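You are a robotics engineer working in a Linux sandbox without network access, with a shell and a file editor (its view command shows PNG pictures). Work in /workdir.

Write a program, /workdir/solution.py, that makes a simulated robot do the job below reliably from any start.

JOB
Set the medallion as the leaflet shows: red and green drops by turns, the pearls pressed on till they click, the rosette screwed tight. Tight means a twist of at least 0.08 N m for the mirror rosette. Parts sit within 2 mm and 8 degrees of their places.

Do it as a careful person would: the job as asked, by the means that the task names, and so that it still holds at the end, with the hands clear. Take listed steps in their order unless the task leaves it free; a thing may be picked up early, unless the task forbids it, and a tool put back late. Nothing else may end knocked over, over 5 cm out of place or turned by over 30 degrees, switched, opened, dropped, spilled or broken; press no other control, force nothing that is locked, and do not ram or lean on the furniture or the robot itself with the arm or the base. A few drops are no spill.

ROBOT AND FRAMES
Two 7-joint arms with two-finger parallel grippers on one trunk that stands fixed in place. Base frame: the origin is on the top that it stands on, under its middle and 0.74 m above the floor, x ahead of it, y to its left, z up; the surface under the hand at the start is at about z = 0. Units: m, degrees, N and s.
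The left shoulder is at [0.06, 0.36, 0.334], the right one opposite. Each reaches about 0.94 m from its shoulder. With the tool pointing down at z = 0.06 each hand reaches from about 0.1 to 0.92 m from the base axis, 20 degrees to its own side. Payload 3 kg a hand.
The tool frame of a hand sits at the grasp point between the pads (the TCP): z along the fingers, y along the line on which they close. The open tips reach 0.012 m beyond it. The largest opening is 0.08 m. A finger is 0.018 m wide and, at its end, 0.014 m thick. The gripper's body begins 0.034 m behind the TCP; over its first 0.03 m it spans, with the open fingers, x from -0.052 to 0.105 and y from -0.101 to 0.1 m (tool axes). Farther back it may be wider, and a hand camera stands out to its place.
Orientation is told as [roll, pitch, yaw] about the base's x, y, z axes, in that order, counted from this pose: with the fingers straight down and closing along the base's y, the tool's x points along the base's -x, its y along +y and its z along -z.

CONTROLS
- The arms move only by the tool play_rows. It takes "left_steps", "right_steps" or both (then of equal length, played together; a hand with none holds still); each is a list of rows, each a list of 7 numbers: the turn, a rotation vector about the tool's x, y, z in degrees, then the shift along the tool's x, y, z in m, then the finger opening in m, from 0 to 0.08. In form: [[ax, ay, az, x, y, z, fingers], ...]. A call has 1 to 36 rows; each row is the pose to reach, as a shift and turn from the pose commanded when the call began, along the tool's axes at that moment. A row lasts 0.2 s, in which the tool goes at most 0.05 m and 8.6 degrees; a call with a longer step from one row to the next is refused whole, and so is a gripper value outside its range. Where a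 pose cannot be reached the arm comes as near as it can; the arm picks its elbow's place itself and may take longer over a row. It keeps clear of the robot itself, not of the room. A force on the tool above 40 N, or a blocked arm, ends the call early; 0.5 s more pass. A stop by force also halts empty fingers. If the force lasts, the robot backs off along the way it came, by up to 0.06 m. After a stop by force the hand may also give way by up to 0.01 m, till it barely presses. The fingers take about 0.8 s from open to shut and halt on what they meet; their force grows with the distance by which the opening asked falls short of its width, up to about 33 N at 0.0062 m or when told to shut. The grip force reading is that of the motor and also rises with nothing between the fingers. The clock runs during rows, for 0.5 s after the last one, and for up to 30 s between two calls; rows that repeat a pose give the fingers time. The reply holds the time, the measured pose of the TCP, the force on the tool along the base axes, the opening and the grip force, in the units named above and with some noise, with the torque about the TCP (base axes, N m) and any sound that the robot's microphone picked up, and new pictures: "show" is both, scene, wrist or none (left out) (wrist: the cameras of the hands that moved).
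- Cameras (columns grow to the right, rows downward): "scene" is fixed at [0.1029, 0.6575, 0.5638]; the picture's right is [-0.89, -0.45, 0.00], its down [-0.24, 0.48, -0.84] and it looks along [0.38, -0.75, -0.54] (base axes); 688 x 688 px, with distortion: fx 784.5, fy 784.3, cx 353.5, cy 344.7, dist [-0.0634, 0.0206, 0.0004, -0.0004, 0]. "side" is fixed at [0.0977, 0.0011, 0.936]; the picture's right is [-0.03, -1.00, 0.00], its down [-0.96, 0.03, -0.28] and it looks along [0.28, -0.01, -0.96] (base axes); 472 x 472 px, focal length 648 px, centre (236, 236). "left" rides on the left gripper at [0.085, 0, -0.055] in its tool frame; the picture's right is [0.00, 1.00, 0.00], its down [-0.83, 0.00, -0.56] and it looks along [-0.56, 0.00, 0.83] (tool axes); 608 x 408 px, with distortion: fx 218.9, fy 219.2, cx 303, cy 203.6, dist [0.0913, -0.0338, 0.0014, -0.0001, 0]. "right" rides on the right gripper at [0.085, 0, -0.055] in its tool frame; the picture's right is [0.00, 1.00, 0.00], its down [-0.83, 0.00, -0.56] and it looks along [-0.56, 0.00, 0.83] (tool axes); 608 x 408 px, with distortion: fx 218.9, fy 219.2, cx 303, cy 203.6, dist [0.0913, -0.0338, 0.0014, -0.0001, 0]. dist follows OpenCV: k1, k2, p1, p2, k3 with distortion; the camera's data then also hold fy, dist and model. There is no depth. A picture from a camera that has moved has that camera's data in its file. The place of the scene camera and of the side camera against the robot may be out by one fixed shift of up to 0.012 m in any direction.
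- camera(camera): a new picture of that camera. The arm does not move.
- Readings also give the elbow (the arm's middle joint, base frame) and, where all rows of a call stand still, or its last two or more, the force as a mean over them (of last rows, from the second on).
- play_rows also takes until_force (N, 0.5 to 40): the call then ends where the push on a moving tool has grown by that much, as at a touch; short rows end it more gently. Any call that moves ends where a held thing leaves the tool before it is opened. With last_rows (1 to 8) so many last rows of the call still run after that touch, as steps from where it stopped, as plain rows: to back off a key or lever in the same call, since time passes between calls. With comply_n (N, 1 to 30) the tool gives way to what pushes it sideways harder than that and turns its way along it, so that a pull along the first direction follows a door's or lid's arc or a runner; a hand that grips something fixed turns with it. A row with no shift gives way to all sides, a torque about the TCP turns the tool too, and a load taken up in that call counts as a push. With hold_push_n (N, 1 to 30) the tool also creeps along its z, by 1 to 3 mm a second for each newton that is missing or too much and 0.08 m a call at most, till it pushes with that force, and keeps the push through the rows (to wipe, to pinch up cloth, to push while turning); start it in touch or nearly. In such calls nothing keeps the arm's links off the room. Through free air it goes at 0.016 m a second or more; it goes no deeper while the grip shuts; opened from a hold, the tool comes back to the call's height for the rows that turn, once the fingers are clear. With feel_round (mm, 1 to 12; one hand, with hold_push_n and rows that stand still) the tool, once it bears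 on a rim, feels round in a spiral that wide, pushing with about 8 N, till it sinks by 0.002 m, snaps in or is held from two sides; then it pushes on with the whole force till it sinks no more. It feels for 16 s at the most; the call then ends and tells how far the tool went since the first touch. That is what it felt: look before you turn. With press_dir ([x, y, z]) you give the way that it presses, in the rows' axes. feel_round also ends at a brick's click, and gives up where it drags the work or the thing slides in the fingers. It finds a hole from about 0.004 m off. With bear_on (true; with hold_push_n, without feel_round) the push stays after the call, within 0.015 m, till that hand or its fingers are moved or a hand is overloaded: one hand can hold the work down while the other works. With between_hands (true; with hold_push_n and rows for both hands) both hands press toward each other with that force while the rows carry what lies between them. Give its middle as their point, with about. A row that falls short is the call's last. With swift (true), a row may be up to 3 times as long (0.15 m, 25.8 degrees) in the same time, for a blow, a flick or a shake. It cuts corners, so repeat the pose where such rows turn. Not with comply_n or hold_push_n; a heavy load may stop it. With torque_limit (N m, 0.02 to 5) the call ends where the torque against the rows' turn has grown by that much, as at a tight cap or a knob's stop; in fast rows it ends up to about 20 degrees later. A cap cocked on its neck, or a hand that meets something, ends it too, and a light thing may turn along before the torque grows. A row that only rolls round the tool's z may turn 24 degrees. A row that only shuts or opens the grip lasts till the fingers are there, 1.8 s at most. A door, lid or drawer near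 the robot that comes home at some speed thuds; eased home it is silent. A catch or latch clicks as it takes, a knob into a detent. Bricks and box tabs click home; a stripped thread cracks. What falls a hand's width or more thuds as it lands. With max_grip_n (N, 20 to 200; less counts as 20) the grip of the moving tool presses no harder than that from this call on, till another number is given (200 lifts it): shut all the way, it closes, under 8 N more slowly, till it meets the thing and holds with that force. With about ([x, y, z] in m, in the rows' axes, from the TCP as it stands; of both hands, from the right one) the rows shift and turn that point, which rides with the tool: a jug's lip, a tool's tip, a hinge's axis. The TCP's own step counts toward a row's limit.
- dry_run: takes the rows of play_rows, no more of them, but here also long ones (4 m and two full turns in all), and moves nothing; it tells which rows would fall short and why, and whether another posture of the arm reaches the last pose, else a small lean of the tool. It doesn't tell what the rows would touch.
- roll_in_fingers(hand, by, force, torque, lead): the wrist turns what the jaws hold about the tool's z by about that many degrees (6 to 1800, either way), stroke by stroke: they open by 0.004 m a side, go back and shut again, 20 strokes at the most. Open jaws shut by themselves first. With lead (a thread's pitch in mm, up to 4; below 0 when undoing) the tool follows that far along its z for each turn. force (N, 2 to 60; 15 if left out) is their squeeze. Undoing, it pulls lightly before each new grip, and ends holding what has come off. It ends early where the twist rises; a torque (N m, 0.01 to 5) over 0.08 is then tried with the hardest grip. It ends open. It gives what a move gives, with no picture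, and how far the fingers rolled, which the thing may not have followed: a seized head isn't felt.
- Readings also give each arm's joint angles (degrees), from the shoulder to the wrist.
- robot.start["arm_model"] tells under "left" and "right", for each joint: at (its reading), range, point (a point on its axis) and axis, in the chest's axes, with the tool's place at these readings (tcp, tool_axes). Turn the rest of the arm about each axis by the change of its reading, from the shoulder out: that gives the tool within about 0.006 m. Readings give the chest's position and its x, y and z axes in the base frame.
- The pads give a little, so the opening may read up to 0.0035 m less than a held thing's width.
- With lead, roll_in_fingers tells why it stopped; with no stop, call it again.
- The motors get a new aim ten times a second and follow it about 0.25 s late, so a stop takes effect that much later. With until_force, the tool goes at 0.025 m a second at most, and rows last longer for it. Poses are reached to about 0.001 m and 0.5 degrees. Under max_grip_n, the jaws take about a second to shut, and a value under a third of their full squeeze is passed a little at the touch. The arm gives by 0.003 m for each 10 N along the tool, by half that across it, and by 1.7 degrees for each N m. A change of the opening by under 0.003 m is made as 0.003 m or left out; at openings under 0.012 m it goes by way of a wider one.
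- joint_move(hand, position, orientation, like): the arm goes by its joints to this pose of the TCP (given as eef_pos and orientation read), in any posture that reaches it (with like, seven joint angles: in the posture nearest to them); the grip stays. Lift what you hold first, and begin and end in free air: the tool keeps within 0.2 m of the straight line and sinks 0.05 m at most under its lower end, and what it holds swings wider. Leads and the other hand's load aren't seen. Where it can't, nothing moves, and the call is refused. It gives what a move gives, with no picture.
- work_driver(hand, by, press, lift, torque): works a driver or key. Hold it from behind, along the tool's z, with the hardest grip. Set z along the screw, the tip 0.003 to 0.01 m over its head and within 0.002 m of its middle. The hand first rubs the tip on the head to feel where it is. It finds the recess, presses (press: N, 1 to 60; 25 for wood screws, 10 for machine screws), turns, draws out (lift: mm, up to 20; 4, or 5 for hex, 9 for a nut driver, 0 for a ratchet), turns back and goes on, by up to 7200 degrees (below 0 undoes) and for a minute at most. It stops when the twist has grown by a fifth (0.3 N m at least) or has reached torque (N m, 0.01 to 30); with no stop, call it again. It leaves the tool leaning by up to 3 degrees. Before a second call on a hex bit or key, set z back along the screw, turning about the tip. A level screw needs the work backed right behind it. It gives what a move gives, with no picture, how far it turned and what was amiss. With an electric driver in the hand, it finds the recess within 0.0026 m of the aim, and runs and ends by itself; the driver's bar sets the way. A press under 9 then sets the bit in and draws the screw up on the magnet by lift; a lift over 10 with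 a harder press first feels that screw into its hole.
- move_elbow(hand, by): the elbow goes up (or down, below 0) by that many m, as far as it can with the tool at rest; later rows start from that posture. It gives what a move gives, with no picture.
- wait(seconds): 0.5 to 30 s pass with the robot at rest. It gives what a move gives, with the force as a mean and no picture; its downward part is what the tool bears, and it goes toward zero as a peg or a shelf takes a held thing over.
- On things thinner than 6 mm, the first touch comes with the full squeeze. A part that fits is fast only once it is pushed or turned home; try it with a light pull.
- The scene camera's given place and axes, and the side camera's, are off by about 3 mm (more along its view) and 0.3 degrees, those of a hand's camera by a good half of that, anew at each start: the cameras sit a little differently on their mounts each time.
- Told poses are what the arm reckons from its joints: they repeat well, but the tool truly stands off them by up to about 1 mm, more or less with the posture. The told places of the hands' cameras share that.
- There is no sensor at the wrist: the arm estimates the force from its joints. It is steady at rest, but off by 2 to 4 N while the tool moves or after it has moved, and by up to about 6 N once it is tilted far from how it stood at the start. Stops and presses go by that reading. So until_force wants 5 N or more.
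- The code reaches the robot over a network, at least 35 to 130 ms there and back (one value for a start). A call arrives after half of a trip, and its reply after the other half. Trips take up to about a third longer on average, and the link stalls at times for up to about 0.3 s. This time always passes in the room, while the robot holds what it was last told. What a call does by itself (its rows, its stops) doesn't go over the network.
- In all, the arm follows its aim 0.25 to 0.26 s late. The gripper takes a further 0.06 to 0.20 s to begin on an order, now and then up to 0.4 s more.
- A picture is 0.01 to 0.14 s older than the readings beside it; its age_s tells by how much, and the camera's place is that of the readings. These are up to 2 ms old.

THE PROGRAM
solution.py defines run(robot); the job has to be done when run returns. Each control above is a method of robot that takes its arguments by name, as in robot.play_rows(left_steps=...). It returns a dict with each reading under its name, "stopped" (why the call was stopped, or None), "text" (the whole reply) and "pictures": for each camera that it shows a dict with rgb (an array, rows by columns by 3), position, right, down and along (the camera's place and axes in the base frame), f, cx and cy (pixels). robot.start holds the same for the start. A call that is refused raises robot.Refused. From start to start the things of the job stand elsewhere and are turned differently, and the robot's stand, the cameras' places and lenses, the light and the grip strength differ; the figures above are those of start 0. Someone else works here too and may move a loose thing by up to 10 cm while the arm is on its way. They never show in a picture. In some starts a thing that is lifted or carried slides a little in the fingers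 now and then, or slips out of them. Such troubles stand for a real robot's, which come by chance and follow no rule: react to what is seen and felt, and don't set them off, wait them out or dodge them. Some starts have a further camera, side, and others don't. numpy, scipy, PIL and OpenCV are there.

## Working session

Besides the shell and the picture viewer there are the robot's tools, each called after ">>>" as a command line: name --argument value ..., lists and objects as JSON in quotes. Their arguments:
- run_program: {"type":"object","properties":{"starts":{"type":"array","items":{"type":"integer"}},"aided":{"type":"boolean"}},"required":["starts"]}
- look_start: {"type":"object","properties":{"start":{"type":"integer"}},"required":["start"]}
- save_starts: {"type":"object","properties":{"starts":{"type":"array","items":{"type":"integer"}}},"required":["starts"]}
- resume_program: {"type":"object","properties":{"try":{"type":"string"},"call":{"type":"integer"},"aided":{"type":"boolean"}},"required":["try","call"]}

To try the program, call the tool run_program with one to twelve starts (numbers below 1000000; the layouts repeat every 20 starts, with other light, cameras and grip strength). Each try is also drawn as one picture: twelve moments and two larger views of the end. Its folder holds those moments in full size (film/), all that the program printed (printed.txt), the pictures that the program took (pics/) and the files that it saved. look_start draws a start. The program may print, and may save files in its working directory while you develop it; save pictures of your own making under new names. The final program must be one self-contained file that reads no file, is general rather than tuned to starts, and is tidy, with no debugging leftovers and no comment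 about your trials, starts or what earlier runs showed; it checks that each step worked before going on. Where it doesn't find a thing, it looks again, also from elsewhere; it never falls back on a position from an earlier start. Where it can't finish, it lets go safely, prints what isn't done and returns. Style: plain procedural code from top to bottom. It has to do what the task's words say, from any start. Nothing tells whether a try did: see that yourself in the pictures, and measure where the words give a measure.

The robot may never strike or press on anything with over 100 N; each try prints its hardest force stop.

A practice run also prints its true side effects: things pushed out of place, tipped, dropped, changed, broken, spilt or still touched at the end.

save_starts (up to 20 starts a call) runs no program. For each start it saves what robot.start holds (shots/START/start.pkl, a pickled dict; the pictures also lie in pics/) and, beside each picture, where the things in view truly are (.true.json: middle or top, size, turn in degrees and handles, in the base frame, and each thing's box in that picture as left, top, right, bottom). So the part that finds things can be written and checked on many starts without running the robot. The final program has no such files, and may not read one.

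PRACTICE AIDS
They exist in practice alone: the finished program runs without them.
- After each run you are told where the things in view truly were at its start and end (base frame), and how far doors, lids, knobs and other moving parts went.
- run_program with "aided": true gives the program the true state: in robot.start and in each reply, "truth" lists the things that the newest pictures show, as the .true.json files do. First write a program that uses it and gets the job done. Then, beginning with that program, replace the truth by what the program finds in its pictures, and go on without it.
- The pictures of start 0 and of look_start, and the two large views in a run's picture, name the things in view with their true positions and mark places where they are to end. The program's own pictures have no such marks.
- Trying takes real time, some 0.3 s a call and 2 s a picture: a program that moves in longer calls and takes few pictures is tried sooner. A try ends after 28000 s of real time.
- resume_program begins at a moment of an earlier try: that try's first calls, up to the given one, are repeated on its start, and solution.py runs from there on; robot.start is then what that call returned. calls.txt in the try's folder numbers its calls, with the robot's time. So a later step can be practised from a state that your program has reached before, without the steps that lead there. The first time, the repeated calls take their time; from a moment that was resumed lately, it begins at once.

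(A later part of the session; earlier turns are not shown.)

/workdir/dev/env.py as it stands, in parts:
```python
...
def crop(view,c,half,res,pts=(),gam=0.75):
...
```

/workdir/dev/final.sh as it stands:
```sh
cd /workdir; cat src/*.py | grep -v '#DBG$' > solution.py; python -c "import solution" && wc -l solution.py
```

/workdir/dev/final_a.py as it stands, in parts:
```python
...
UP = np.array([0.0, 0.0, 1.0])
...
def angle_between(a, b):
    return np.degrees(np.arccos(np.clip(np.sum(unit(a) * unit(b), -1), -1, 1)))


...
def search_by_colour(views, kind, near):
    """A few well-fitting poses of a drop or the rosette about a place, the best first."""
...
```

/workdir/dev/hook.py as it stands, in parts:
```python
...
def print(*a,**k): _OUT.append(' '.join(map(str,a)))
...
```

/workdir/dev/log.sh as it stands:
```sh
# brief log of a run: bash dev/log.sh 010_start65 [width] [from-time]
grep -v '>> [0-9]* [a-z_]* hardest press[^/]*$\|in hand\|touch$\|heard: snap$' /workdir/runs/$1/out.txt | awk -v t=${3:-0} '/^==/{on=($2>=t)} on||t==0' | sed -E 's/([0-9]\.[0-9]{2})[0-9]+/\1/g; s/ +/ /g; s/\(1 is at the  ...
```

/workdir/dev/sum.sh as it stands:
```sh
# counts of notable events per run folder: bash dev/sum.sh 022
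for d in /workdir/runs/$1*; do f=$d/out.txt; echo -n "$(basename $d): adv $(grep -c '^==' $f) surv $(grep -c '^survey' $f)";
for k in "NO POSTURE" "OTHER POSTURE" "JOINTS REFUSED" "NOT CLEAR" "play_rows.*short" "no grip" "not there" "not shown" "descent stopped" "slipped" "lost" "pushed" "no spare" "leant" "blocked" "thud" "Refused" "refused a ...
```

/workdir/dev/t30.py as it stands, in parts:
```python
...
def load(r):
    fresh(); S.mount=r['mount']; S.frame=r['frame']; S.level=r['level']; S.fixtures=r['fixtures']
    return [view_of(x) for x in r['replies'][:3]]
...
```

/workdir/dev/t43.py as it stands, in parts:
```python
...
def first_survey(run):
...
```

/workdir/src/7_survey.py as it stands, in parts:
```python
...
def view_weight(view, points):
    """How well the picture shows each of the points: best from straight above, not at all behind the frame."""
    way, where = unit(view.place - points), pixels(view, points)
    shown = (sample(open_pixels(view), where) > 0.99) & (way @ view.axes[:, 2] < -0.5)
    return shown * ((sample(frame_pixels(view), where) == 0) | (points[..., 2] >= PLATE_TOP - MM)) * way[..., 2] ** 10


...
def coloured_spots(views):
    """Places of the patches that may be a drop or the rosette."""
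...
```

>>> run_program --starts '[136,128,131,134,137,138]'

```text
start 136: the program ran to its end; ended at 750 s after 319 calls; force stops 0; side effects: none; picture: runs/027_start136/film.png
truly, at the start (base frame, m): red drop stone middle [0.41, 0.11, 0.017], turned -21.0 degrees; green drop stone middle [0.246, -0.187, 0.017], turned 110.0 degrees; red drop stone middle [0.259, -0.036, 0.017], turned 102.0 degrees; green drop stone middle [0.458, 0.1, 0.017], turned 48.0 degrees; red drop stone middle [0.501, -0.131, 0.007], turned -58.0 degrees; green drop stone middle [0.368, -0.14, 0.017], turned 142.0 degrees; half drilled pearl middle [0.35, 0.155, 0.017], turned 90.0 degrees; half drilled pearl middle [0.358, 0.124, 0.017], turned -74.0 degrees; half drilled pearl middle [0.25, 0.155, 0.017], turned 60.0 degrees; half drilled pearl middle [0.378, -0.203, 0.017], turned 115.0 degrees; half drilled pearl middle [0.331, -0.288, 0.007], turned -53.0 degrees; half drilled pearl middle [0.246, -0.116, 0.017], turned -122.0 degrees; mirror rosette middle [0.442, -0.211, 0.022], turned -36.0 degrees; medallion leaflet middle [0.627, -0.016, 0.133], turned -91.0 degrees; reel holder middle [0.53, 0.34, 0.023], turned -90.0 degrees; medallion frame middle [0.37, -0.04, 0.026], turned -90.0 degrees
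truly, at the end (base frame, m): red drop stone middle [0.37, -0.069, 0.041], turned -91.0 degrees; green drop stone middle [0.246, -0.187, 0.017], turned 110.0 degrees; red drop stone middle [0.395, -0.025, 0.041], turned 30.0 degrees; green drop stone middle [0.458, 0.1, 0.017], turned 48.0 degrees; red drop stone middle [0.501, -0.131, 0.007], turned -58.0 degrees; green drop stone middle [0.368, -0.14, 0.017], turned 142.0 degrees; half drilled pearl middle [0.35, 0.155, 0.017], turned 90.0 degrees; half drilled pearl middle [0.358, 0.124, 0.017], turned -74.0 degrees; half drilled pearl middle [0.25, 0.155, 0.017], turned 60.0 degrees; half drilled pearl middle [0.378, -0.203, 0.017], turned 115.0 degrees; half drilled pearl middle [0.331, -0.288, 0.007], turned -53.0 degrees; half drilled pearl middle [0.246, -0.116, 0.017], turned -122.0 degrees; mirror rosette middle [0.442, -0.211, 0.022], turned -36.0 degrees; pink kurti middle [0.374, -0.573, 0.032], its own corners (two of the hem, then the upper outer ends) [[0.37, -0.494, 0.001], [0.378, -0.566, 0.001], [0.276, -0.622, 0.001], [0.451, -0.518, 0.001]], the middle of its top edge [0.352, -0.657, 0.005], 20% lying open; pearl thread middle [0.408, 0.413, 0.005]; reel holder middle [0.53, 0.34, 0.023], turned -90.0 degrees
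END 749.5 ['red', 'green', 'green', 'green', 'pearl', 'pearl', 'pearl', 'pearl', 'pearl', 'pearl', 'rosette']

start 128: the program ran to its end; ended at 1580 s after 952 calls; force stops 0; side effects: none; picture: runs/027_start128/film.png
truly, at the start (base frame, m): red drop stone middle [0.436, 0.146, 0.017], turned 4.0 degrees; green drop stone middle [0.262, 0.028, 0.017], turned -48.0 degrees; red drop stone middle [0.338, 0.226, 0.007], turned 51.0 degrees; green drop stone middle [0.394, 0.062, 0.017], turned -62.0 degrees; red drop stone middle [0.5, -0.245, 0.007], turned 101.0 degrees; green drop stone middle [0.345, -0.243, 0.017], turned 30.0 degrees; half drilled pearl middle [0.361, 0.151, 0.017], turned 135.0 degrees; half drilled pearl middle [0.365, 0.118, 0.017], turned -172.0 degrees; half drilled pearl middle [0.227, 0.148, 0.007], turned 159.0 degrees; half drilled pearl middle [0.357, -0.192, 0.017], turned 90.0 degrees; half drilled pearl middle [0.29, -0.254, 0.017], turned -149.0 degrees; half drilled pearl middle [0.242, -0.09, 0.017], turned 0.0 degrees; mirror rosette middle [0.486, -0.187, 0.015], turned 103.0 degrees; reel holder middle [0.53, 0.34, 0.023], turned -90.0 degrees; pearl thread middle [0.408, 0.413, 0.005]; medallion leaflet middle [0.627, -0.013, 0.133], turned -89.0 degrees
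truly, at the end (base frame, m): red drop stone middle [0.371, -0.071, 0.041], turned -91.0 degrees; green drop stone middle [0.346, -0.056, 0.041], turned -151.0 degrees; red drop stone middle [0.345, -0.028, 0.041], turned 147.0 degrees; green drop stone middle [0.396, -0.057, 0.041], turned -30.0 degrees; red drop stone middle [0.396, -0.028, 0.041], turned 28.0 degrees; green drop stone middle [0.371, -0.014, 0.041], turned 90.0 degrees; half drilled pearl middle [0.344, 0.004, 0.043], turned 109.0 degrees; half drilled pearl middle [0.397, -0.089, 0.043], turned -147.0 degrees; half drilled pearl middle [0.424, -0.043, 0.043], turned -21.0 degrees; half drilled pearl middle [0.344, -0.088, 0.043], turned 62.0 degrees; half drilled pearl middle [0.397, 0.003, 0.043], turned 156.0 degrees; half drilled pearl middle [0.318, -0.042, 0.043], turned -26.0 degrees; mirror rosette middle [0.371, -0.042, 0.046], turned 177.0 degrees; pink kurti middle [0.375, -0.573, 0.032], its own corners (two of the hem, then the upper outer ends) [[0.37, -0.494, 0.001], [0.378, -0.566, 0.001], [0.276, -0.622, 0.001], [0.451, -0.518, 0.001]], the middle of its top edge [0.352, -0.657, 0.005], 20% lying open; teal end bead middle [0.335, 0.511, 0.01], turned 90.0 degrees; pearl thread middle [0.408, 0.413, 0.005]
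END 1580.1 []

start 131: the program ran to its end; ended at 1332 s after 883 calls; force stops 0; side effects: none; picture: runs/027_start131/film.png
truly, at the start (base frame, m): red drop stone middle [0.483, 0.138, 0.012], turned -58.0 degrees; green drop stone middle [0.215, 0.008, 0.007], turned -8.0 degrees; red drop stone middle [0.318, 0.113, 0.017], turned 84.0 degrees; green drop stone middle [0.492, 0.04, 0.007], turned -7.0 degrees; red drop stone middle [0.49, -0.148, 0.007], turned 65.0 degrees; green drop stone middle [0.345, -0.243, 0.017], turned 30.0 degrees; half drilled pearl middle [0.387, 0.142, 0.017], turned -80.0 degrees; half drilled pearl middle [0.352, 0.09, 0.017], turned 90.0 degrees; half drilled pearl middle [0.292, 0.19, 0.017], turned 5.0 degrees; half drilled pearl middle [0.355, -0.175, 0.017], turned 90.0 degrees; half drilled pearl middle [0.31, -0.292, 0.007], turned 43.0 degrees; half drilled pearl middle [0.2, -0.078, 0.007], turned 137.0 degrees; mirror rosette middle [0.45, -0.209, 0.022], turned 108.0 degrees; reel holder middle [0.53, 0.34, 0.023], turned -90.0 degrees; medallion leaflet middle [0.626, -0.051, 0.133], turned -92.0 degrees; medallion frame middle [0.37, -0.04, 0.026], turned -90.0 degrees
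truly, at the end (base frame, m): red drop stone middle [0.348, -0.03, 0.041], turned 149.0 degrees; green drop stone middle [0.397, -0.06, 0.041], turned -31.0 degrees; red drop stone middle [0.398, -0.031, 0.041], turned 29.0 degrees; green drop stone middle [0.347, -0.058, 0.041], turned -151.0 degrees; red drop stone middle [0.372, -0.073, 0.041], turned -92.0 degrees; green drop stone middle [0.373, -0.016, 0.041], turned 89.0 degrees; half drilled pearl middle [0.4, 0.001, 0.043], turned -118.0 degrees; half drilled pearl middle [0.347, 0.002, 0.043], turned 148.0 degrees; half drilled pearl middle [0.426, -0.045, 0.043], turned -107.0 degrees; half drilled pearl middle [0.345, -0.09, 0.043], turned 75.0 degrees; half drilled pearl middle [0.398, -0.091, 0.043], turned 77.0 degrees; half drilled pearl middle [0.32, -0.043, 0.043], turned 114.0 degrees; mirror rosette middle [0.373, -0.044, 0.046], turned 136.0 degrees; pink kurti middle [0.375, -0.573, 0.032], its own corners (two of the hem, then the upper outer ends) [[0.37, -0.494, 0.001], [0.378, -0.566, 0.001], [0.276, -0.622, 0.001], [0.451, -0.518, 0.001]], the middle of its top edge [0.352, -0.657, 0.005], 20% lying open; pearl thread middle [0.408, 0.413, 0.005]; reel holder middle [0.53, 0.34, 0.023], turned -90.0 degrees
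END 1332.0 []

start 134: the program ran to its end; ended at 1533 s after 976 calls; force stops 0; side effects: none; picture: runs/027_start134/film.png
truly, at the start (base frame, m): red drop stone middle [0.512, 0.116, 0.007], turned -83.0 degrees; green drop stone middle [0.239, -0.153, 0.017], turned 127.0 degrees; red drop stone middle [0.356, 0.35, 0.007], turned -28.0 degrees; green drop stone middle [0.469, -0.112, 0.017], turned -1.0 degrees; red drop stone middle [0.466, -0.144, 0.017], turned 176.0 degrees; green drop stone middle [0.381, -0.158, 0.017], turned -136.0 degrees; half drilled pearl middle [0.399, 0.218, 0.017], turned 174.0 degrees; half drilled pearl middle [0.368, 0.195, 0.017], turned 86.0 degrees; half drilled pearl middle [0.295, 0.326, 0.007], turned -17.0 degrees; half drilled pearl middle [0.355, -0.075, 0.017], turned 90.0 degrees; half drilled pearl middle [0.283, -0.199, 0.007], turned 107.0 degrees; half drilled pearl middle [0.222, 0.014, 0.007], turned 43.0 degrees; mirror rosette middle [0.423, -0.07, 0.022], turned 90.0 degrees; medallion frame middle [0.37, 0.06, 0.026], turned -90.0 degrees; medallion leaflet middle [0.622, 0.037, 0.133], turned -92.0 degrees; blue setting board middle [0.355, 0.06, 0.009], turned -90.0 degrees
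truly, at the end (base frame, m): red drop stone middle [0.395, 0.074, 0.041], turned 30.0 degrees; green drop stone middle [0.37, 0.088, 0.041], turned 90.0 degrees; red drop stone middle [0.345, 0.074, 0.041], turned 150.0 degrees; green drop stone middle [0.345, 0.045, 0.041], turned -150.0 degrees; red drop stone middle [0.37, 0.031, 0.041], turned -90.0 degrees; green drop stone middle [0.395, 0.045, 0.041], turned -30.0 degrees; half drilled pearl middle [0.397, 0.014, 0.043], turned -176.0 degrees; half drilled pearl middle [0.343, 0.106, 0.043], turned 161.0 degrees; half drilled pearl middle [0.396, 0.106, 0.043], turned -53.0 degrees; half drilled pearl middle [0.344, 0.014, 0.043], turned 80.0 degrees; half drilled pearl middle [0.423, 0.06, 0.043], turned -154.0 degrees; half drilled pearl middle [0.317, 0.059, 0.043], turned 42.0 degrees; mirror rosette middle [0.37, 0.06, 0.046], turned -92.0 degrees; pink kurti middle [0.374, -0.473, 0.032], its own corners (two of the hem, then the upper outer ends) [[0.37, -0.394, 0.001], [0.378, -0.466, 0.001], [0.276, -0.522, 0.001], [0.451, -0.418, 0.001]], the middle of its top edge [0.352, -0.557, 0.005], 20% lying open; pearl thread middle [0.408, 0.513, 0.005]; reel holder middle [0.53, 0.44, 0.023], turned -90.0 degrees
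END 1532.7 []

start 137: the program ran to its end; ended at 1365 s after 868 calls; force stops 0; side effects: none; picture: runs/027_start137/film.png
truly, at the start (base frame, m): red drop stone middle [0.441, 0.111, 0.017], turned -1.0 degrees; green drop stone middle [0.252, 0.09, 0.017], turned 24.0 degrees; red drop stone middle [0.301, 0.124, 0.017], turned 118.0 degrees; green drop stone middle [0.496, 0.051, 0.007], turned 80.0 degrees; red drop stone middle [0.398, -0.214, 0.017], turned -161.0 degrees; green drop stone middle [0.466, -0.237, 0.017], turned 124.0 degrees; half drilled pearl middle [0.35, 0.155, 0.017], turned 90.0 degrees; half drilled pearl middle [0.348, 0.101, 0.017], turned -132.0 degrees; half drilled pearl middle [0.294, 0.212, 0.007], turned -103.0 degrees; half drilled pearl middle [0.351, -0.154, 0.017], turned 120.0 degrees; half drilled pearl middle [0.312, -0.275, 0.017], turned -18.0 degrees; half drilled pearl middle [0.243, -0.11, 0.017], turned 166.0 degrees; mirror rosette middle [0.516, -0.13, 0.02], turned 116.0 degrees; medallion leaflet middle [0.622, -0.021, 0.133], turned -89.0 degrees; medallion frame middle [0.37, -0.04, 0.026], turned -90.0 degrees; blue setting board middle [0.355, -0.04, 0.009], turned -90.0 degrees
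truly, at the end (base frame, m): red drop stone middle [0.367, -0.068, 0.041], turned -94.0 degrees; green drop stone middle [0.343, -0.052, 0.041], turned -155.0 degrees; red drop stone middle [0.394, -0.026, 0.041], turned 26.0 degrees; green drop stone middle [0.371, -0.01, 0.041], turned 85.0 degrees; red drop stone middle [0.345, -0.023, 0.041], turned 146.0 degrees; green drop stone middle [0.393, -0.056, 0.041], turned -34.0 degrees; half drilled pearl middle [0.339, -0.083, 0.043], turned 40.0 degrees; half drilled pearl middle [0.398, 0.005, 0.043], turned 178.0 degrees; half drilled pearl middle [0.392, -0.087, 0.043], turned -77.0 degrees; half drilled pearl middle [0.345, 0.008, 0.043], turned 155.0 degrees; half drilled pearl middle [0.316, -0.036, 0.043], turned -86.0 degrees; half drilled pearl middle [0.422, -0.043, 0.043], turned 99.0 degrees; mirror rosette middle [0.369, -0.039, 0.046], turned 26.0 degrees; pink kurti middle [0.375, -0.573, 0.032], its own corners (two of the hem, then the upper outer ends) [[0.37, -0.494, 0.001], [0.378, -0.566, 0.001], [0.276, -0.622, 0.001], [0.451, -0.518, 0.001]], the middle of its top edge [0.352, -0.657, 0.005], 20% lying open; teal end bead middle [0.335, 0.511, 0.01], turned 90.0 degrees; pearl thread middle [0.408, 0.413, 0.005]
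END 1364.8 []

start 138: the program ran to its end; ended at 1683 s after 1010 calls; force stops 0; side effects: none; picture: runs/027_start138/film.png
truly, at the start (base frame, m): red drop stone middle [0.349, -0.168, 0.017], turned -179.0 degrees; green drop stone middle [0.225, -0.258, 0.007], turned -97.0 degrees; red drop stone middle [0.311, 0.155, 0.017], turned -123.0 degrees; green drop stone middle [0.468, 0.163, 0.017], turned 101.0 degrees; red drop stone middle [0.463, -0.095, 0.017], turned 93.0 degrees; green drop stone middle [0.49, 0.001, 0.007], turned 75.0 degrees; half drilled pearl middle [0.403, 0.143, 0.017], turned -178.0 degrees; half drilled pearl middle [0.36, 0.122, 0.017], turned -14.0 degrees; half drilled pearl middle [0.252, 0.178, 0.017], turned 150.0 degrees; half drilled pearl middle [0.358, -0.206, 0.017], turned -177.0 degrees; half drilled pearl middle [0.315, -0.294, 0.007], turned -88.0 degrees; half drilled pearl middle [0.24, -0.073, 0.017], turned -25.0 degrees; mirror rosette middle [0.487, -0.179, 0.014], turned -107.0 degrees; reel holder middle [0.53, 0.34, 0.023], turned -90.0 degrees; medallion leaflet middle [0.63, -0.035, 0.133], turned -90.0 degrees; medallion frame middle [0.37, -0.04, 0.026], turned -90.0 degrees
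truly, at the end (base frame, m): red drop stone middle [0.372, -0.072, 0.041], turned -90.0 degrees; green drop stone middle [0.397, -0.057, 0.041], turned -29.0 degrees; red drop stone middle [0.347, -0.028, 0.041], turned 150.0 degrees; green drop stone middle [0.371, -0.013, 0.041], turned 90.0 degrees; red drop stone middle [0.396, -0.028, 0.041], turned 29.0 degrees; green drop stone middle [0.346, -0.057, 0.041], turned -150.0 degrees; half drilled pearl middle [0.398, 0.004, 0.043], turned 134.0 degrees; half drilled pearl middle [0.345, 0.003, 0.043], turned 11.0 degrees; half drilled pearl middle [0.398, -0.088, 0.043], turned 154.0 degrees; half drilled pearl middle [0.345, -0.088, 0.043], turned 169.0 degrees; half drilled pearl middle [0.424, -0.042, 0.043], turned -113.0 degrees; half drilled pearl middle [0.318, -0.043, 0.043], turned 51.0 degrees; mirror rosette middle [0.371, -0.042, 0.046], turned -55.0 degrees; pink kurti middle [0.375, -0.573, 0.032], its own corners (two of the hem, then the upper outer ends) [[0.37, -0.494, 0.001], [0.378, -0.566, 0.001], [0.276, -0.622, 0.001], [0.451, -0.518, 0.001]], the middle of its top edge [0.352, -0.657, 0.005], 20% lying open; pearl thread middle [0.408, 0.413, 0.005]; reel holder middle [0.53, 0.34, 0.023], turned -90.0 degrees
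END 1682.9 []
```

```bash
cd /workdir && bash dev/sum.sh 027; bash dev/log.sh 027_start136 330 | head -70
```

```text
027_start128: adv 23 surv 4 | JOINTS REFUSED 2 | NOT CLEAR 8 | no grip 1 | not there 4 | pushed 4
027_start131: adv 19 surv 1 | JOINTS REFUSED 3 | NOT CLEAR 5 | pushed 3
027_start134: adv 20 surv 1 | OTHER POSTURE 1 | JOINTS REFUSED 6 | NOT CLEAR 8 | play_rows.*short 2 | pushed 1
027_start136: adv 6 surv 10 | not there 4
027_start137: adv 20 surv 1 | JOINTS REFUSED 3 | NOT CLEAR 6 | pushed 3
027_start138: adv 27 surv 1 | JOINTS REFUSED 4 | NOT CLEAR 11 | no grip 4 | not there 1 | pushed 1
survey [ 0.4 -0. 0. ] [('red', [410, 110, 16], 0, 1.0), ('red', [260, -35, 22], 26, 1.0), ('red', [372, -484, 6], 38, 1.0), ('red', [418, -483, 6], 40, 1.0), ('green', [368, -141, 17], 0, 1.0), ('green', [459, 100, 16], 0, 1.0), ('green', [246, -187, 17], 0, 1.0), ('rosette', [502, -137, 6], 87, 1.0), ('rosette', [442, -212, 22]
== 70.8 left red [410. 110.4 16. ]
 seen red [408.7 110.4 16.6] tilt 0.0 yaw -21.25 184.62
 plan True 0.17 [413.8 108.5 27.6] [ 0. 0. -21.3] 0.02
 grip [0.8 0.2 0.3] width 0.01 0.01
 frame 0.83 [ 0.4 -0.4 0.2] -0.53
 lowered [[-0.3, -0.4, 0.1], [-0.3, 1, -0], [-0.1, -0.3, -0.4]] [ 0.4 -0.1 0.1] height -0.1 [0.7, -1.2, 2.3]
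 frame 0.72 [369.7 -39.3 34.5] -0.28
 home? red -90 [ 0.7 0.2 -0.2] 0.59
== 139.8 left red [259.5 -34.7 22.2]
 seen red [258.3 -35.8 17.3] tilt 0.0 yaw 101.35 184.86
 plan True 0.21 [257.2 -30.4 28.3] [ 0. 0. -78.6] 0.02
 grip [-0.3 -0.2 0.2] width 0.01 0.01
 frame 0.83 [-0.7 0.4 0.1] -0.53
 lowered [[-0.4, -0.1, 0.6], [-0, -0, -0.3], [-0, 0.2, -0.1]] [ 0.5 0.3 -0.4] height 0.4 [-0.1, -0.2, 2.2]
 frame 0.72 [369.4 -39.2 34.8] -0.48
 home? red 30 [-0.6 -0. -0.3] 0.57
== 184.4 right red [ 371.6 -483.9 6. ]
 not there
survey [ 0.4 -0. 0. ] [('green', [368, -141, 17], 0, 1.0), ('green', [459, 101, 16], 0, 1.0), ('green', [246, -187, 16], 0, 1.0), ('rosette', [442, -212, 22], 0, 1.0), ('rosette', [505, -131, 6], 89, 1.0), ('pearl', [378, -203, 16], 0, 0.77), ('pearl', [357, 126, 16], 0, 0.76), ('pearl', [349, 157, 16], 0, 0.75), ('pearl', [331,
survey [ 0.4 -0. 0. ] [('green', [369, -141, 17], 0, 1.0), ('green', [458, 100, 17], 0, 1.0), ('green', [246, -187, 17], 0, 1.0), ('rosette', [443, -212, 22], 0, 1.0), ('rosette', [499, -136, 6], 77, 1.0), ('pearl', [378, -203, 16], 0, 0.82), ('pearl', [348, 157, 16], 0, 0.78), ('pearl', [357, 126, 16], 0, 0.67), ('pearl', [249,
survey [ 0.4 -0. 0. ] [('red', [370, -481, 11], 46, 1.0), ('red', [418, -483, 6], 35, 1.0), ('green', [368, -141, 16], 0, 1.0), ('green', [459, 100, 16], 0, 1.0), ('green', [246, -187, 17], 0, 1.0), ('rosette', [501, -137, 6], 85, 1.0), ('rosette', [443, -212, 22], 0, 1.0), ('pearl', [378, -203, 16], 0, 0.84), ('pearl', [349, 15
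== 372.5 right red [ 418. -483. 6.3]
 not there
survey [ 0.4 -0. 0. ] [('green', [368, -142, 17], 0, 1.0), ('green', [459, 100, 16], 0, 1.0), ('green', [246, -187, 16], 0, 1.0), ('rosette', [442, -212, 22], 0, 1.0), ('rosette', [506, -132, 6], 86, 1.0), ('pearl', [357, 126, 16], 0, 0.77), ('pearl', [378, -203, 16], 0, 0.77), ('pearl', [349, 156, 16], 0, 0.75), ('pearl', [249,
survey [ 0.4 -0. 0. ] [('green', [369, -141, 16], 0, 1.0), ('green', [457, 100, 17], 0, 1.0), ('green', [246, -187, 16], 0, 1.0), ('rosette', [442, -212, 22], 0, 1.0), ('rosette', [501, -137, 6], 82, 1.0), ('pearl', [378, -203, 16], 0, 0.83), ('pearl', [348, 157, 16], 0, 0.77), ('pearl', [357, 126, 16], 0, 0.68), ('pearl', [249,
survey [ 0.4 -0. 0. ] [('red', [371, -481, 6], 0, 1.0), ('red', [419, -484, 6], 38, 1.0), ('red', [373, 18, 25], 109, 1.0), ('green', [369, -141, 16], 0, 1.0), ('green', [459, 100, 16], 0, 1.0), ('green', [246, -187, 17], 0, 1.0), ('rosette', [503, -132, 6], 83, 1.0), ('rosette', [443, -212, 22], 0, 1.0), ('pearl', [378, -203, 1
== 526.7 left red [373.2 18.2 24.9]
 not there
survey [ 0.4 -0. 0. ] [('green', [368, -141, 17], 0, 1.0), ('green', [459, 100, 16], 0, 1.0), ('green', [246, -187, 16], 0, 1.0), ('rosette', [442, -212, 22], 0, 1.0), ('rosette', [505, -132, 6], 88, 1.0), ('pearl', [357, 126, 16], 0, 0.77), ('pearl', [378, -203, 16], 0, 0.77), ('pearl', [349, 157, 16], 0, 0.74), ('pearl', [249,
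survey [ 0.4 -0. 0. ] [('green', [369, -141, 16], 0, 1.0), ('green', [458, 100, 17], 0, 1.0), ('green', [246, -187, 16], 0, 1.0), ('rosette', [442, -212, 22], 0, 1.0), ('rosette', [503, -131, 6], 87, 1.0), ('pearl', [378, -203, 16], 0, 0.83), ('pearl', [348, 157, 16], 0, 0.8), ('pearl', [357, 127, 16], 0, 0.68), ('pearl', [249, 
survey [ 0.4 -0. 0. ] [('red', [371, -482, 6], 36, 1.0), ('red', [419, -484, 6], 34, 1.0), ('red', [372, 16, 20], 114, 1.0), ('green', [369, -141, 16], 0, 1.0), ('green', [459, 100, 16], 0, 1.0), ('green', [246, -187, 17], 0, 1.0), ('rosette', [500, -137, 6], 83, 1.0), ('rosette', [443, -212, 22], 0, 1.0), ('pearl', [378, -203, 
== 708.2 right red [ 370.5 -482. 6. ]
 not there
Not done: 1 x red not set or not fast.
Not done: 3 x green not set or not fast.
Not done: 6 x pearl not set or not fast.
Not done: 1 x rosette not set or not fast.
END 749.5 ['red', 'green', 'green', 'green', 'pearl', 'pearl', 'pearl', 'pearl', 'pearl', 'pearl', 'rosette']
```

```bash
cd /workdir && ls dev | tr '\n' ' '; ls runs/027_start136 runs/027_start136/pics | head -30
```

```text
build.sh c1.py c2.py cal.pkl e1.py e2.py ed.py env.py final.sh final_a.py hook.py kin.py lib0.py lib15.py lib21.py log.sh lst.py main.py pearls.pkl pf.pkl rosettes.pkl sheet.py sheet2.py src_016 src_before_tidy sum.sh surveys.pkl t1.py t10.py t11.py t12.py t13.py t14.py t15.py t16.py t17.py t18.py t19.py t2.py t20.py t21.py t22.py t23.py t24.py t25.py t26.py t27.py t28.py t29.py t3.py t30.py t31.py t32.py t33.py t34.py t35.py t36.py t37.py t38.py t39.py t4.py t40.py t41.py t42.py t43.py t44.py t45.py t5.py t6.py t7.py t8.py t9.py unused.py x1.py x2.py x3.py x4.py x_reach.py x_tw.py # Notes (dev)
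runs/027_start136:
calls.txt
film
film.png
log.pkl
out.txt
pics
printed.txt
solution.py

runs/027_start136/pics:
000_left.json
000_left.png
000_right.json
000_right.png
000_scene.json
000_scene.png
000_side.json
000_side.png
007_right.json
007_right.png
008_right.json
008_right.png
011_right.json
011_right.png
012_right.json
012_right.png
013_right.json
013_right.png
016_right.json
```

```bash
cd /workdir
cat dev/env.py; cat dev/t45.py | head -40; cat dev/t41.py | head -40
```

```text
import sys,glob,time
sys.path.insert(0,'/workdir/dev')
import sheet2 as sh
import os
for _f in sorted(glob.glob('/workdir/src/*.py')): exec(compile(open(_f).read(),_f,'exec'))
np.set_printoptions(precision=2,suppress=True,linewidth=170)
def mk(c,r):
    S.reply=r; return make_view(c)
def fresh():
    S.mount={h:np.zeros(6) for h in SIDE}; S.held=None; S.frame=None; S.seats=leaflet_seats(); S.parts=[]; S.fixtures=np.zeros(MAP_SHAPE,np.float32)
def crop(view,c,half,res,pts=(),gam=0.75):
    d=unit(c-view.place); a=unit(np.cross(d,UP+[1e-3,0,0])); b=np.cross(d,a); t=np.arange(-half,half+res/2,res)
    X=c+t[None,:,None]*a+t[:,None,None]*b
    im=cv2.remap(view.lens['rgb'],pixels(view,X),None,cv2.INTER_CUBIC); im=np.ascontiguousarray(((im/255.)**gam*255).astype(np.uint8))
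    for P,col in pts:
        if len(P)==0: continue
        w=P-view.place; w=view.place+w*(np.linalg.norm(c-view.place)/(w@d))[:,None]-c
        for u,v in zip((w@a+half)/res,(w@b+half)/res): cv2.circle(im,(int(u*16),int(v*16)),10,col,-1,cv2.LINE_AA,4)
    return im
import pickle
S.rng=np.random.default_rng(0)
def setup(run):
    fresh(); S.mount=pickle.load(open('/workdir/dev/cal.pkl','rb'))[run]
    fr=[np.array(t['centre']) for t in sh.things(run) if 'frame' in t['name']][0]*[1,1,0]+UP*PLATE_TOP
    S.frame=SimpleNamespace(p=fr,R=np.eye(3)); S.fixtures[235:476,int((fr[1]+0.36)/MM):int((fr[1]+0.84)/MM)]=0.01
    S.level=S.fixtures.copy(); D={}
    for i,tag,c,p,r in sh.pics(run):
        if tag.startswith('part '): D.setdefault(tag,[]).append((c,r))
    for tag,L in D.items():
        _,k,c,y,t=tag.split(); yield k,np.array(eval(c)),float(y),float(t),[mk(*a) for a in L]
def over(v,q,half=0.025,res=0.00025): return crop(v,q.p,half,res,[(part_outline(v,q.kind,q.p,q.R)[0][::2],(255,0,255))])
R8=['008_start20','008_start21','008_start29','008_start34','008_start37']
def setup8(run):
    fresh(); P=sh.pics(run); V=[mk(c,r) for i,tag,c,p,r in P if tag=='survey']
    S.frame=find_frame(V)
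    for h in SIDE: fit_frame([mk(c,r) for i,tag,c,p,r in P if tag=='calib' and c==h],True)
    for v in V: place_camera(v)
    return V
exec(open('/workdir/dev/t43.py').read().split("if __name__")[0])
yes,no=[],[]
for d in sorted(glob.glob('/workdir/runs/01[679]_*')+glob.glob('/workdir/runs/022_*')):
    run=os.path.basename(d); first_survey(run); L=load_lazy(run)
    E=episodes(run); heads=[l for l in open(d+'/out.txt') if l.startswith('==')]
    for e,h in zip(E,heads):
        if ' pearl ' not in h: continue
        near=np.array(list(map(float,h.split('[')[1].strip(' ]\n').split())))*MM
        there=e['p'] is not None
        if there and near[2]>0.01: continue
        views=ep_views(L,e)[:3]
        if len(views)<3: continue
        places = near + lattice(np.arange(-12, 12.1, 1), np.arange(-12, 12.1, 1), [0]) * MM
        places[:, 2] = support_map()[map_cells(places)] + 6 * MM
        scores = pearl_score(views, places, np.ones((len(views), len(places))))
        places = places[scores.argmax()] + lattice(*[np.arange(-2, 2.1, 0.5)] * 2, [-1.5, -0.75, 0, 0.75, 1.5]) * MM
        rings = np.mean([ring_score(view, places) for view in views], 0)
        (yes if there else no).append((round(float(scores.max()),2),round(float(rings.max()),2)))
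print('true',sorted(yes)[:14]); print('false',sorted(no)[::-1][:14],len(no))
exec(open('/workdir/dev/lib15.py').read())
import sys
for run in sys.argv[1:]:
    L=load_lazy(run); print(run)
    for t,n,kw,r in L[:4]:
        print(' ',n,{k:np.round(v,2).tolist() for k,v in kw.items() if k in('position','orientation','like')},r['t'],'L',r['left_eef_pos'],r['left_orientation'],r['left_joint angles'],r['left_force'],'R',r['right_eef_pos'])
```

```bash
cd /workdir && cat dev/lib15.py; echo ------; cat dev/t43.py; echo -----; cat dev/lib21.py | head -40; python - <<'EOF'
import json
d=json.load(open('/workdir/runs/027_start136/pics/007_right.json')); print(d.keys())
EOF
```

```text
exec(open('/workdir/dev/env.py').read())
import re
def episodes(run):
    """(start time, kind, place) of each advance, with the seen place"""
    E=[]
    for l in open(f'/workdir/runs/{run}/out.txt'):
        if l.startswith('=='): a=l.split(); E.append(dict(t=float(a[1]),kind=a[3],p=None,lines=[]))
        elif E:
            E[-1]['lines'].append(l.rstrip())
            m=re.match(r'\s+seen (\w+) \[(.*?)\]',l)
            if m: E[-1]['p']=np.array(list(map(float,m[2].split())))*MM; E[-1]['kind']=m[1]
    for a,b in zip(E,E[1:]+[dict(t=1e9)]): a['end']=b['t']
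    return E
def load_lazy(run):
    return pickle.load(open(f'/workdir/runs/{run}/log.pkl','rb'))
def view_of(r):
    c=list(r['pictures'])[0]; p=r['pictures'][c]
    if p['rgb'].ndim<3: p['rgb']=cv2.imdecode(p['rgb'],1)
    return mk(c,r)
def calib(L):
    fresh(); V=[view_of(r) for t,n,kw,r in L[1:40] if r.get('pictures')][:16]
    sweep=V[0:4]+V[8:12]
    S.frame=find_frame(V[0:4]) or find_frame(sweep)
    fit_frame(V[4:8],True); fit_frame(V[12:16],True)
    for v in V: place_camera(v)
    map_fixtures(sweep)
    return sweep
def ep_views(L,e):
    return [view_of(r) for t,n,kw,r in L[1:] if r.get('pictures') and e['t']<r['t']<=e['end']]
------
exec(open('/workdir/dev/lib15.py').read())
import json,sys
def truth(start):
    T={}
    for f in glob.glob(f'/workdir/shots/{start%20}/pics/*.true.json'):
        d=json.load(open(f)); d=d['things'] if isinstance(d,dict) else d
        for t in d:
            c=t.get('centre') or t.get('middle') or t.get('top')
            if c and any(k in t['name'] for k in('drop','drilled','rosette')): T[tuple(c)]=t['name']
    return T
def first_survey(run):
    L=load_lazy(run); fresh()
    t1=float([l for l in open(f'/workdir/runs/{run}/out.txt') if l.startswith('==')][0].split()[1])
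    V=[view_of(r) for t,n,kw,r in L[1:] if r.get('pictures') and r['t']<=t1]
    W=[v for v in V if v.opening<0.002][:10]; C=[v for v in V if v.opening>0.02]
    S.frame=find_frame(W[:len(W)//2]) or find_frame(W)
    fit_frame(C[:4],True); fit_frame(C[4:8],True)
    for v in W: place_camera(v)
    map_fixtures(W); return W
def features(views, places, weights):
    totals = np.zeros((8, len(places)),np.float32)
    for view, weight in zip(views, weights):
        near = weight > 0
        light = np.log(view.rgb.mean(2) + 6)
        inside = about(view, places[near], np.vstack([circle(1.2, 3), circle(3.2, 8), circle(5.3, 13)]))
        shine = sample(light, inside)
        glint = shine.max(1) - sample(light, about(view, places[near], circle(7.4, 24))).max(1)
        limb=np.sort(sample(light, about(view, places[near], circle(6.4, 24))),1)
        white = sample(view.colour["white"], inside).mean(1)
        bright = shine.mean(1) - np.percentile(light, 80)
        totals[:, near] += weight[near] * np.array([ring_score(view, places[near], 24), np.minimum(glint, 0.3), white, bright]+[np.minimum(shine.max(1)-limb[:,k],0.3) for k in (12,16,19,21)])
    return totals / (np.sum(weights, 0) + 0.05)
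if __name__=='__main__':
  D={}
  for d in sorted(glob.glob('/workdir/runs/01[2-79]_*')+glob.glob('/workdir/runs/022_*')):
    run=os.path.basename(d)
    try: views=first_survey(run)
    except Exception as e: print(run,'skip',repr(e)[:60]); continue
    support = support_map()
    places = lattice(np.arange(0.1, 0.66, 1.5 * MM), np.arange(-0.5, 0.5, 1.5 * MM), [0])
    places[:, 2] = support[map_cells(places)] + 6 * MM
    places = places[np.maximum(S.leaflet, S.clutter)[map_cells(places)] == 0]
    weights = np.array([view_weight(view, places) ** 0.4 for view in views])
    F=features(views, places, weights * (weights > 0.25)); keep=(F[0]>-0.05)&(F[4]>0.02)&(F[2]>-0.2)
    D[run]=(places[keep].astype(np.float32),F[:,keep],truth(int(run.split('start')[1])))
  pickle.dump(D,open('/workdir/dev/pf.pkl','wb')); print(len(D))
-----
exec(open('/workdir/dev/lib15.py').read())
import json
SV=pickle.load(open('/workdir/dev/surveys.pkl','rb'))
def truth(s):
    T={}
    for f in sorted(glob.glob(f'/workdir/shots/{s%20}/pics/*.true.json')):
        for t in json.load(open(f))['things']: T[(t['name'],tuple(t['centre']))]=t
    return list(T.values())
def survey_views(run):
    if run in R8: V=setup8(run)
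    else:
        fresh(); d=SV[run]; S.mount=d['mount']; S.frame=d['frame']; V=[view_of(r) for r in d['replies']]
    map_fixtures(V); return V
def ortho(views,heights):
    points=np.dstack([MAP_GRID,np.broadcast_to(heights,MAP_SHAPE)]); tot,w=0,1e-12
    for v in views:
        k=view_weight(v,points); tot=tot+k[...,None]*sample(v.rgb,pixels(v,points)); w=w+k
    return (tot/w[...,None])
ALL=list(SV)+R8
dict_keys(['position', 'right', 'down', 'along', 'f', 'cx', 'cy', 'fy', 'dist', 'model', 'age_s'])
```

```bash
cd /workdir && cat > dev/t50.py <<'EOF'
exec(open('/workdir/dev/t43.py').read().split("if __name__")[0])
W=first_survey('027_start136')
rows=[]
for c in ([0.501,-0.131,0.007],[0.372,-0.484,0.006],[0.418,-0.483,0.006]):
    c=np.array(c); near=sorted(W,key=lambda v:-view_weight(v,c[None])[0])[:4]
    rows.append(np.hstack([crop(v,c,0.05,0.0004) for v in near]))
    print([round(float(view_weight(v,c[None])[0]),2) for v in near])
cv2.imwrite('/workdir/v/a.png',np.vstack(rows)[...,::-1])
c=np.array([0.501,-0.131,0.008]); near=sorted(W,key=lambda v:-view_weight(v,c[None])[0])[:3]
print([s.round(3) for s in coloured_spots(W)])
for kind in ('red','green','rosette'):
    g=search_by_colour(near,kind,c)[0]; print(kind,g.p*1e3,angle_between(g.R[:,2],UP),g.area)
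EOF
python dev/t50.py
```

```text
[0.24, 0.08, 0.07, 0.03]
[0.53, 0.0, 0.0, 0.0]
[0.44, 0.0, 0.0, 0.0]
[array([0.41, 0.11, 0.02]), array([ 0.26, -0.03,  0.02]), array([ 0.38, -0.48,  0.01]), array([ 0.42, -0.48,  0.01]), array([0.33, 0.03, 0.02]), array([ 0.37, -0.14,  0.02]), array([0.46, 0.1 , 0.02]), array([ 0.24, -0.19,  0.02]), array([ 0.5 , -0.13,  0.01]), array([ 0.44, -0.21,  0.02])]
red [ 501.87 -130.62    4.85] 151.0606396332081 190.29726559564418
green [ 502.14 -130.9     4.71] 148.97882026909326 190.4902181481161
rosette [ 499.03 -135.81    2.5 ] 91.78967861409275 227.73928072276763
```

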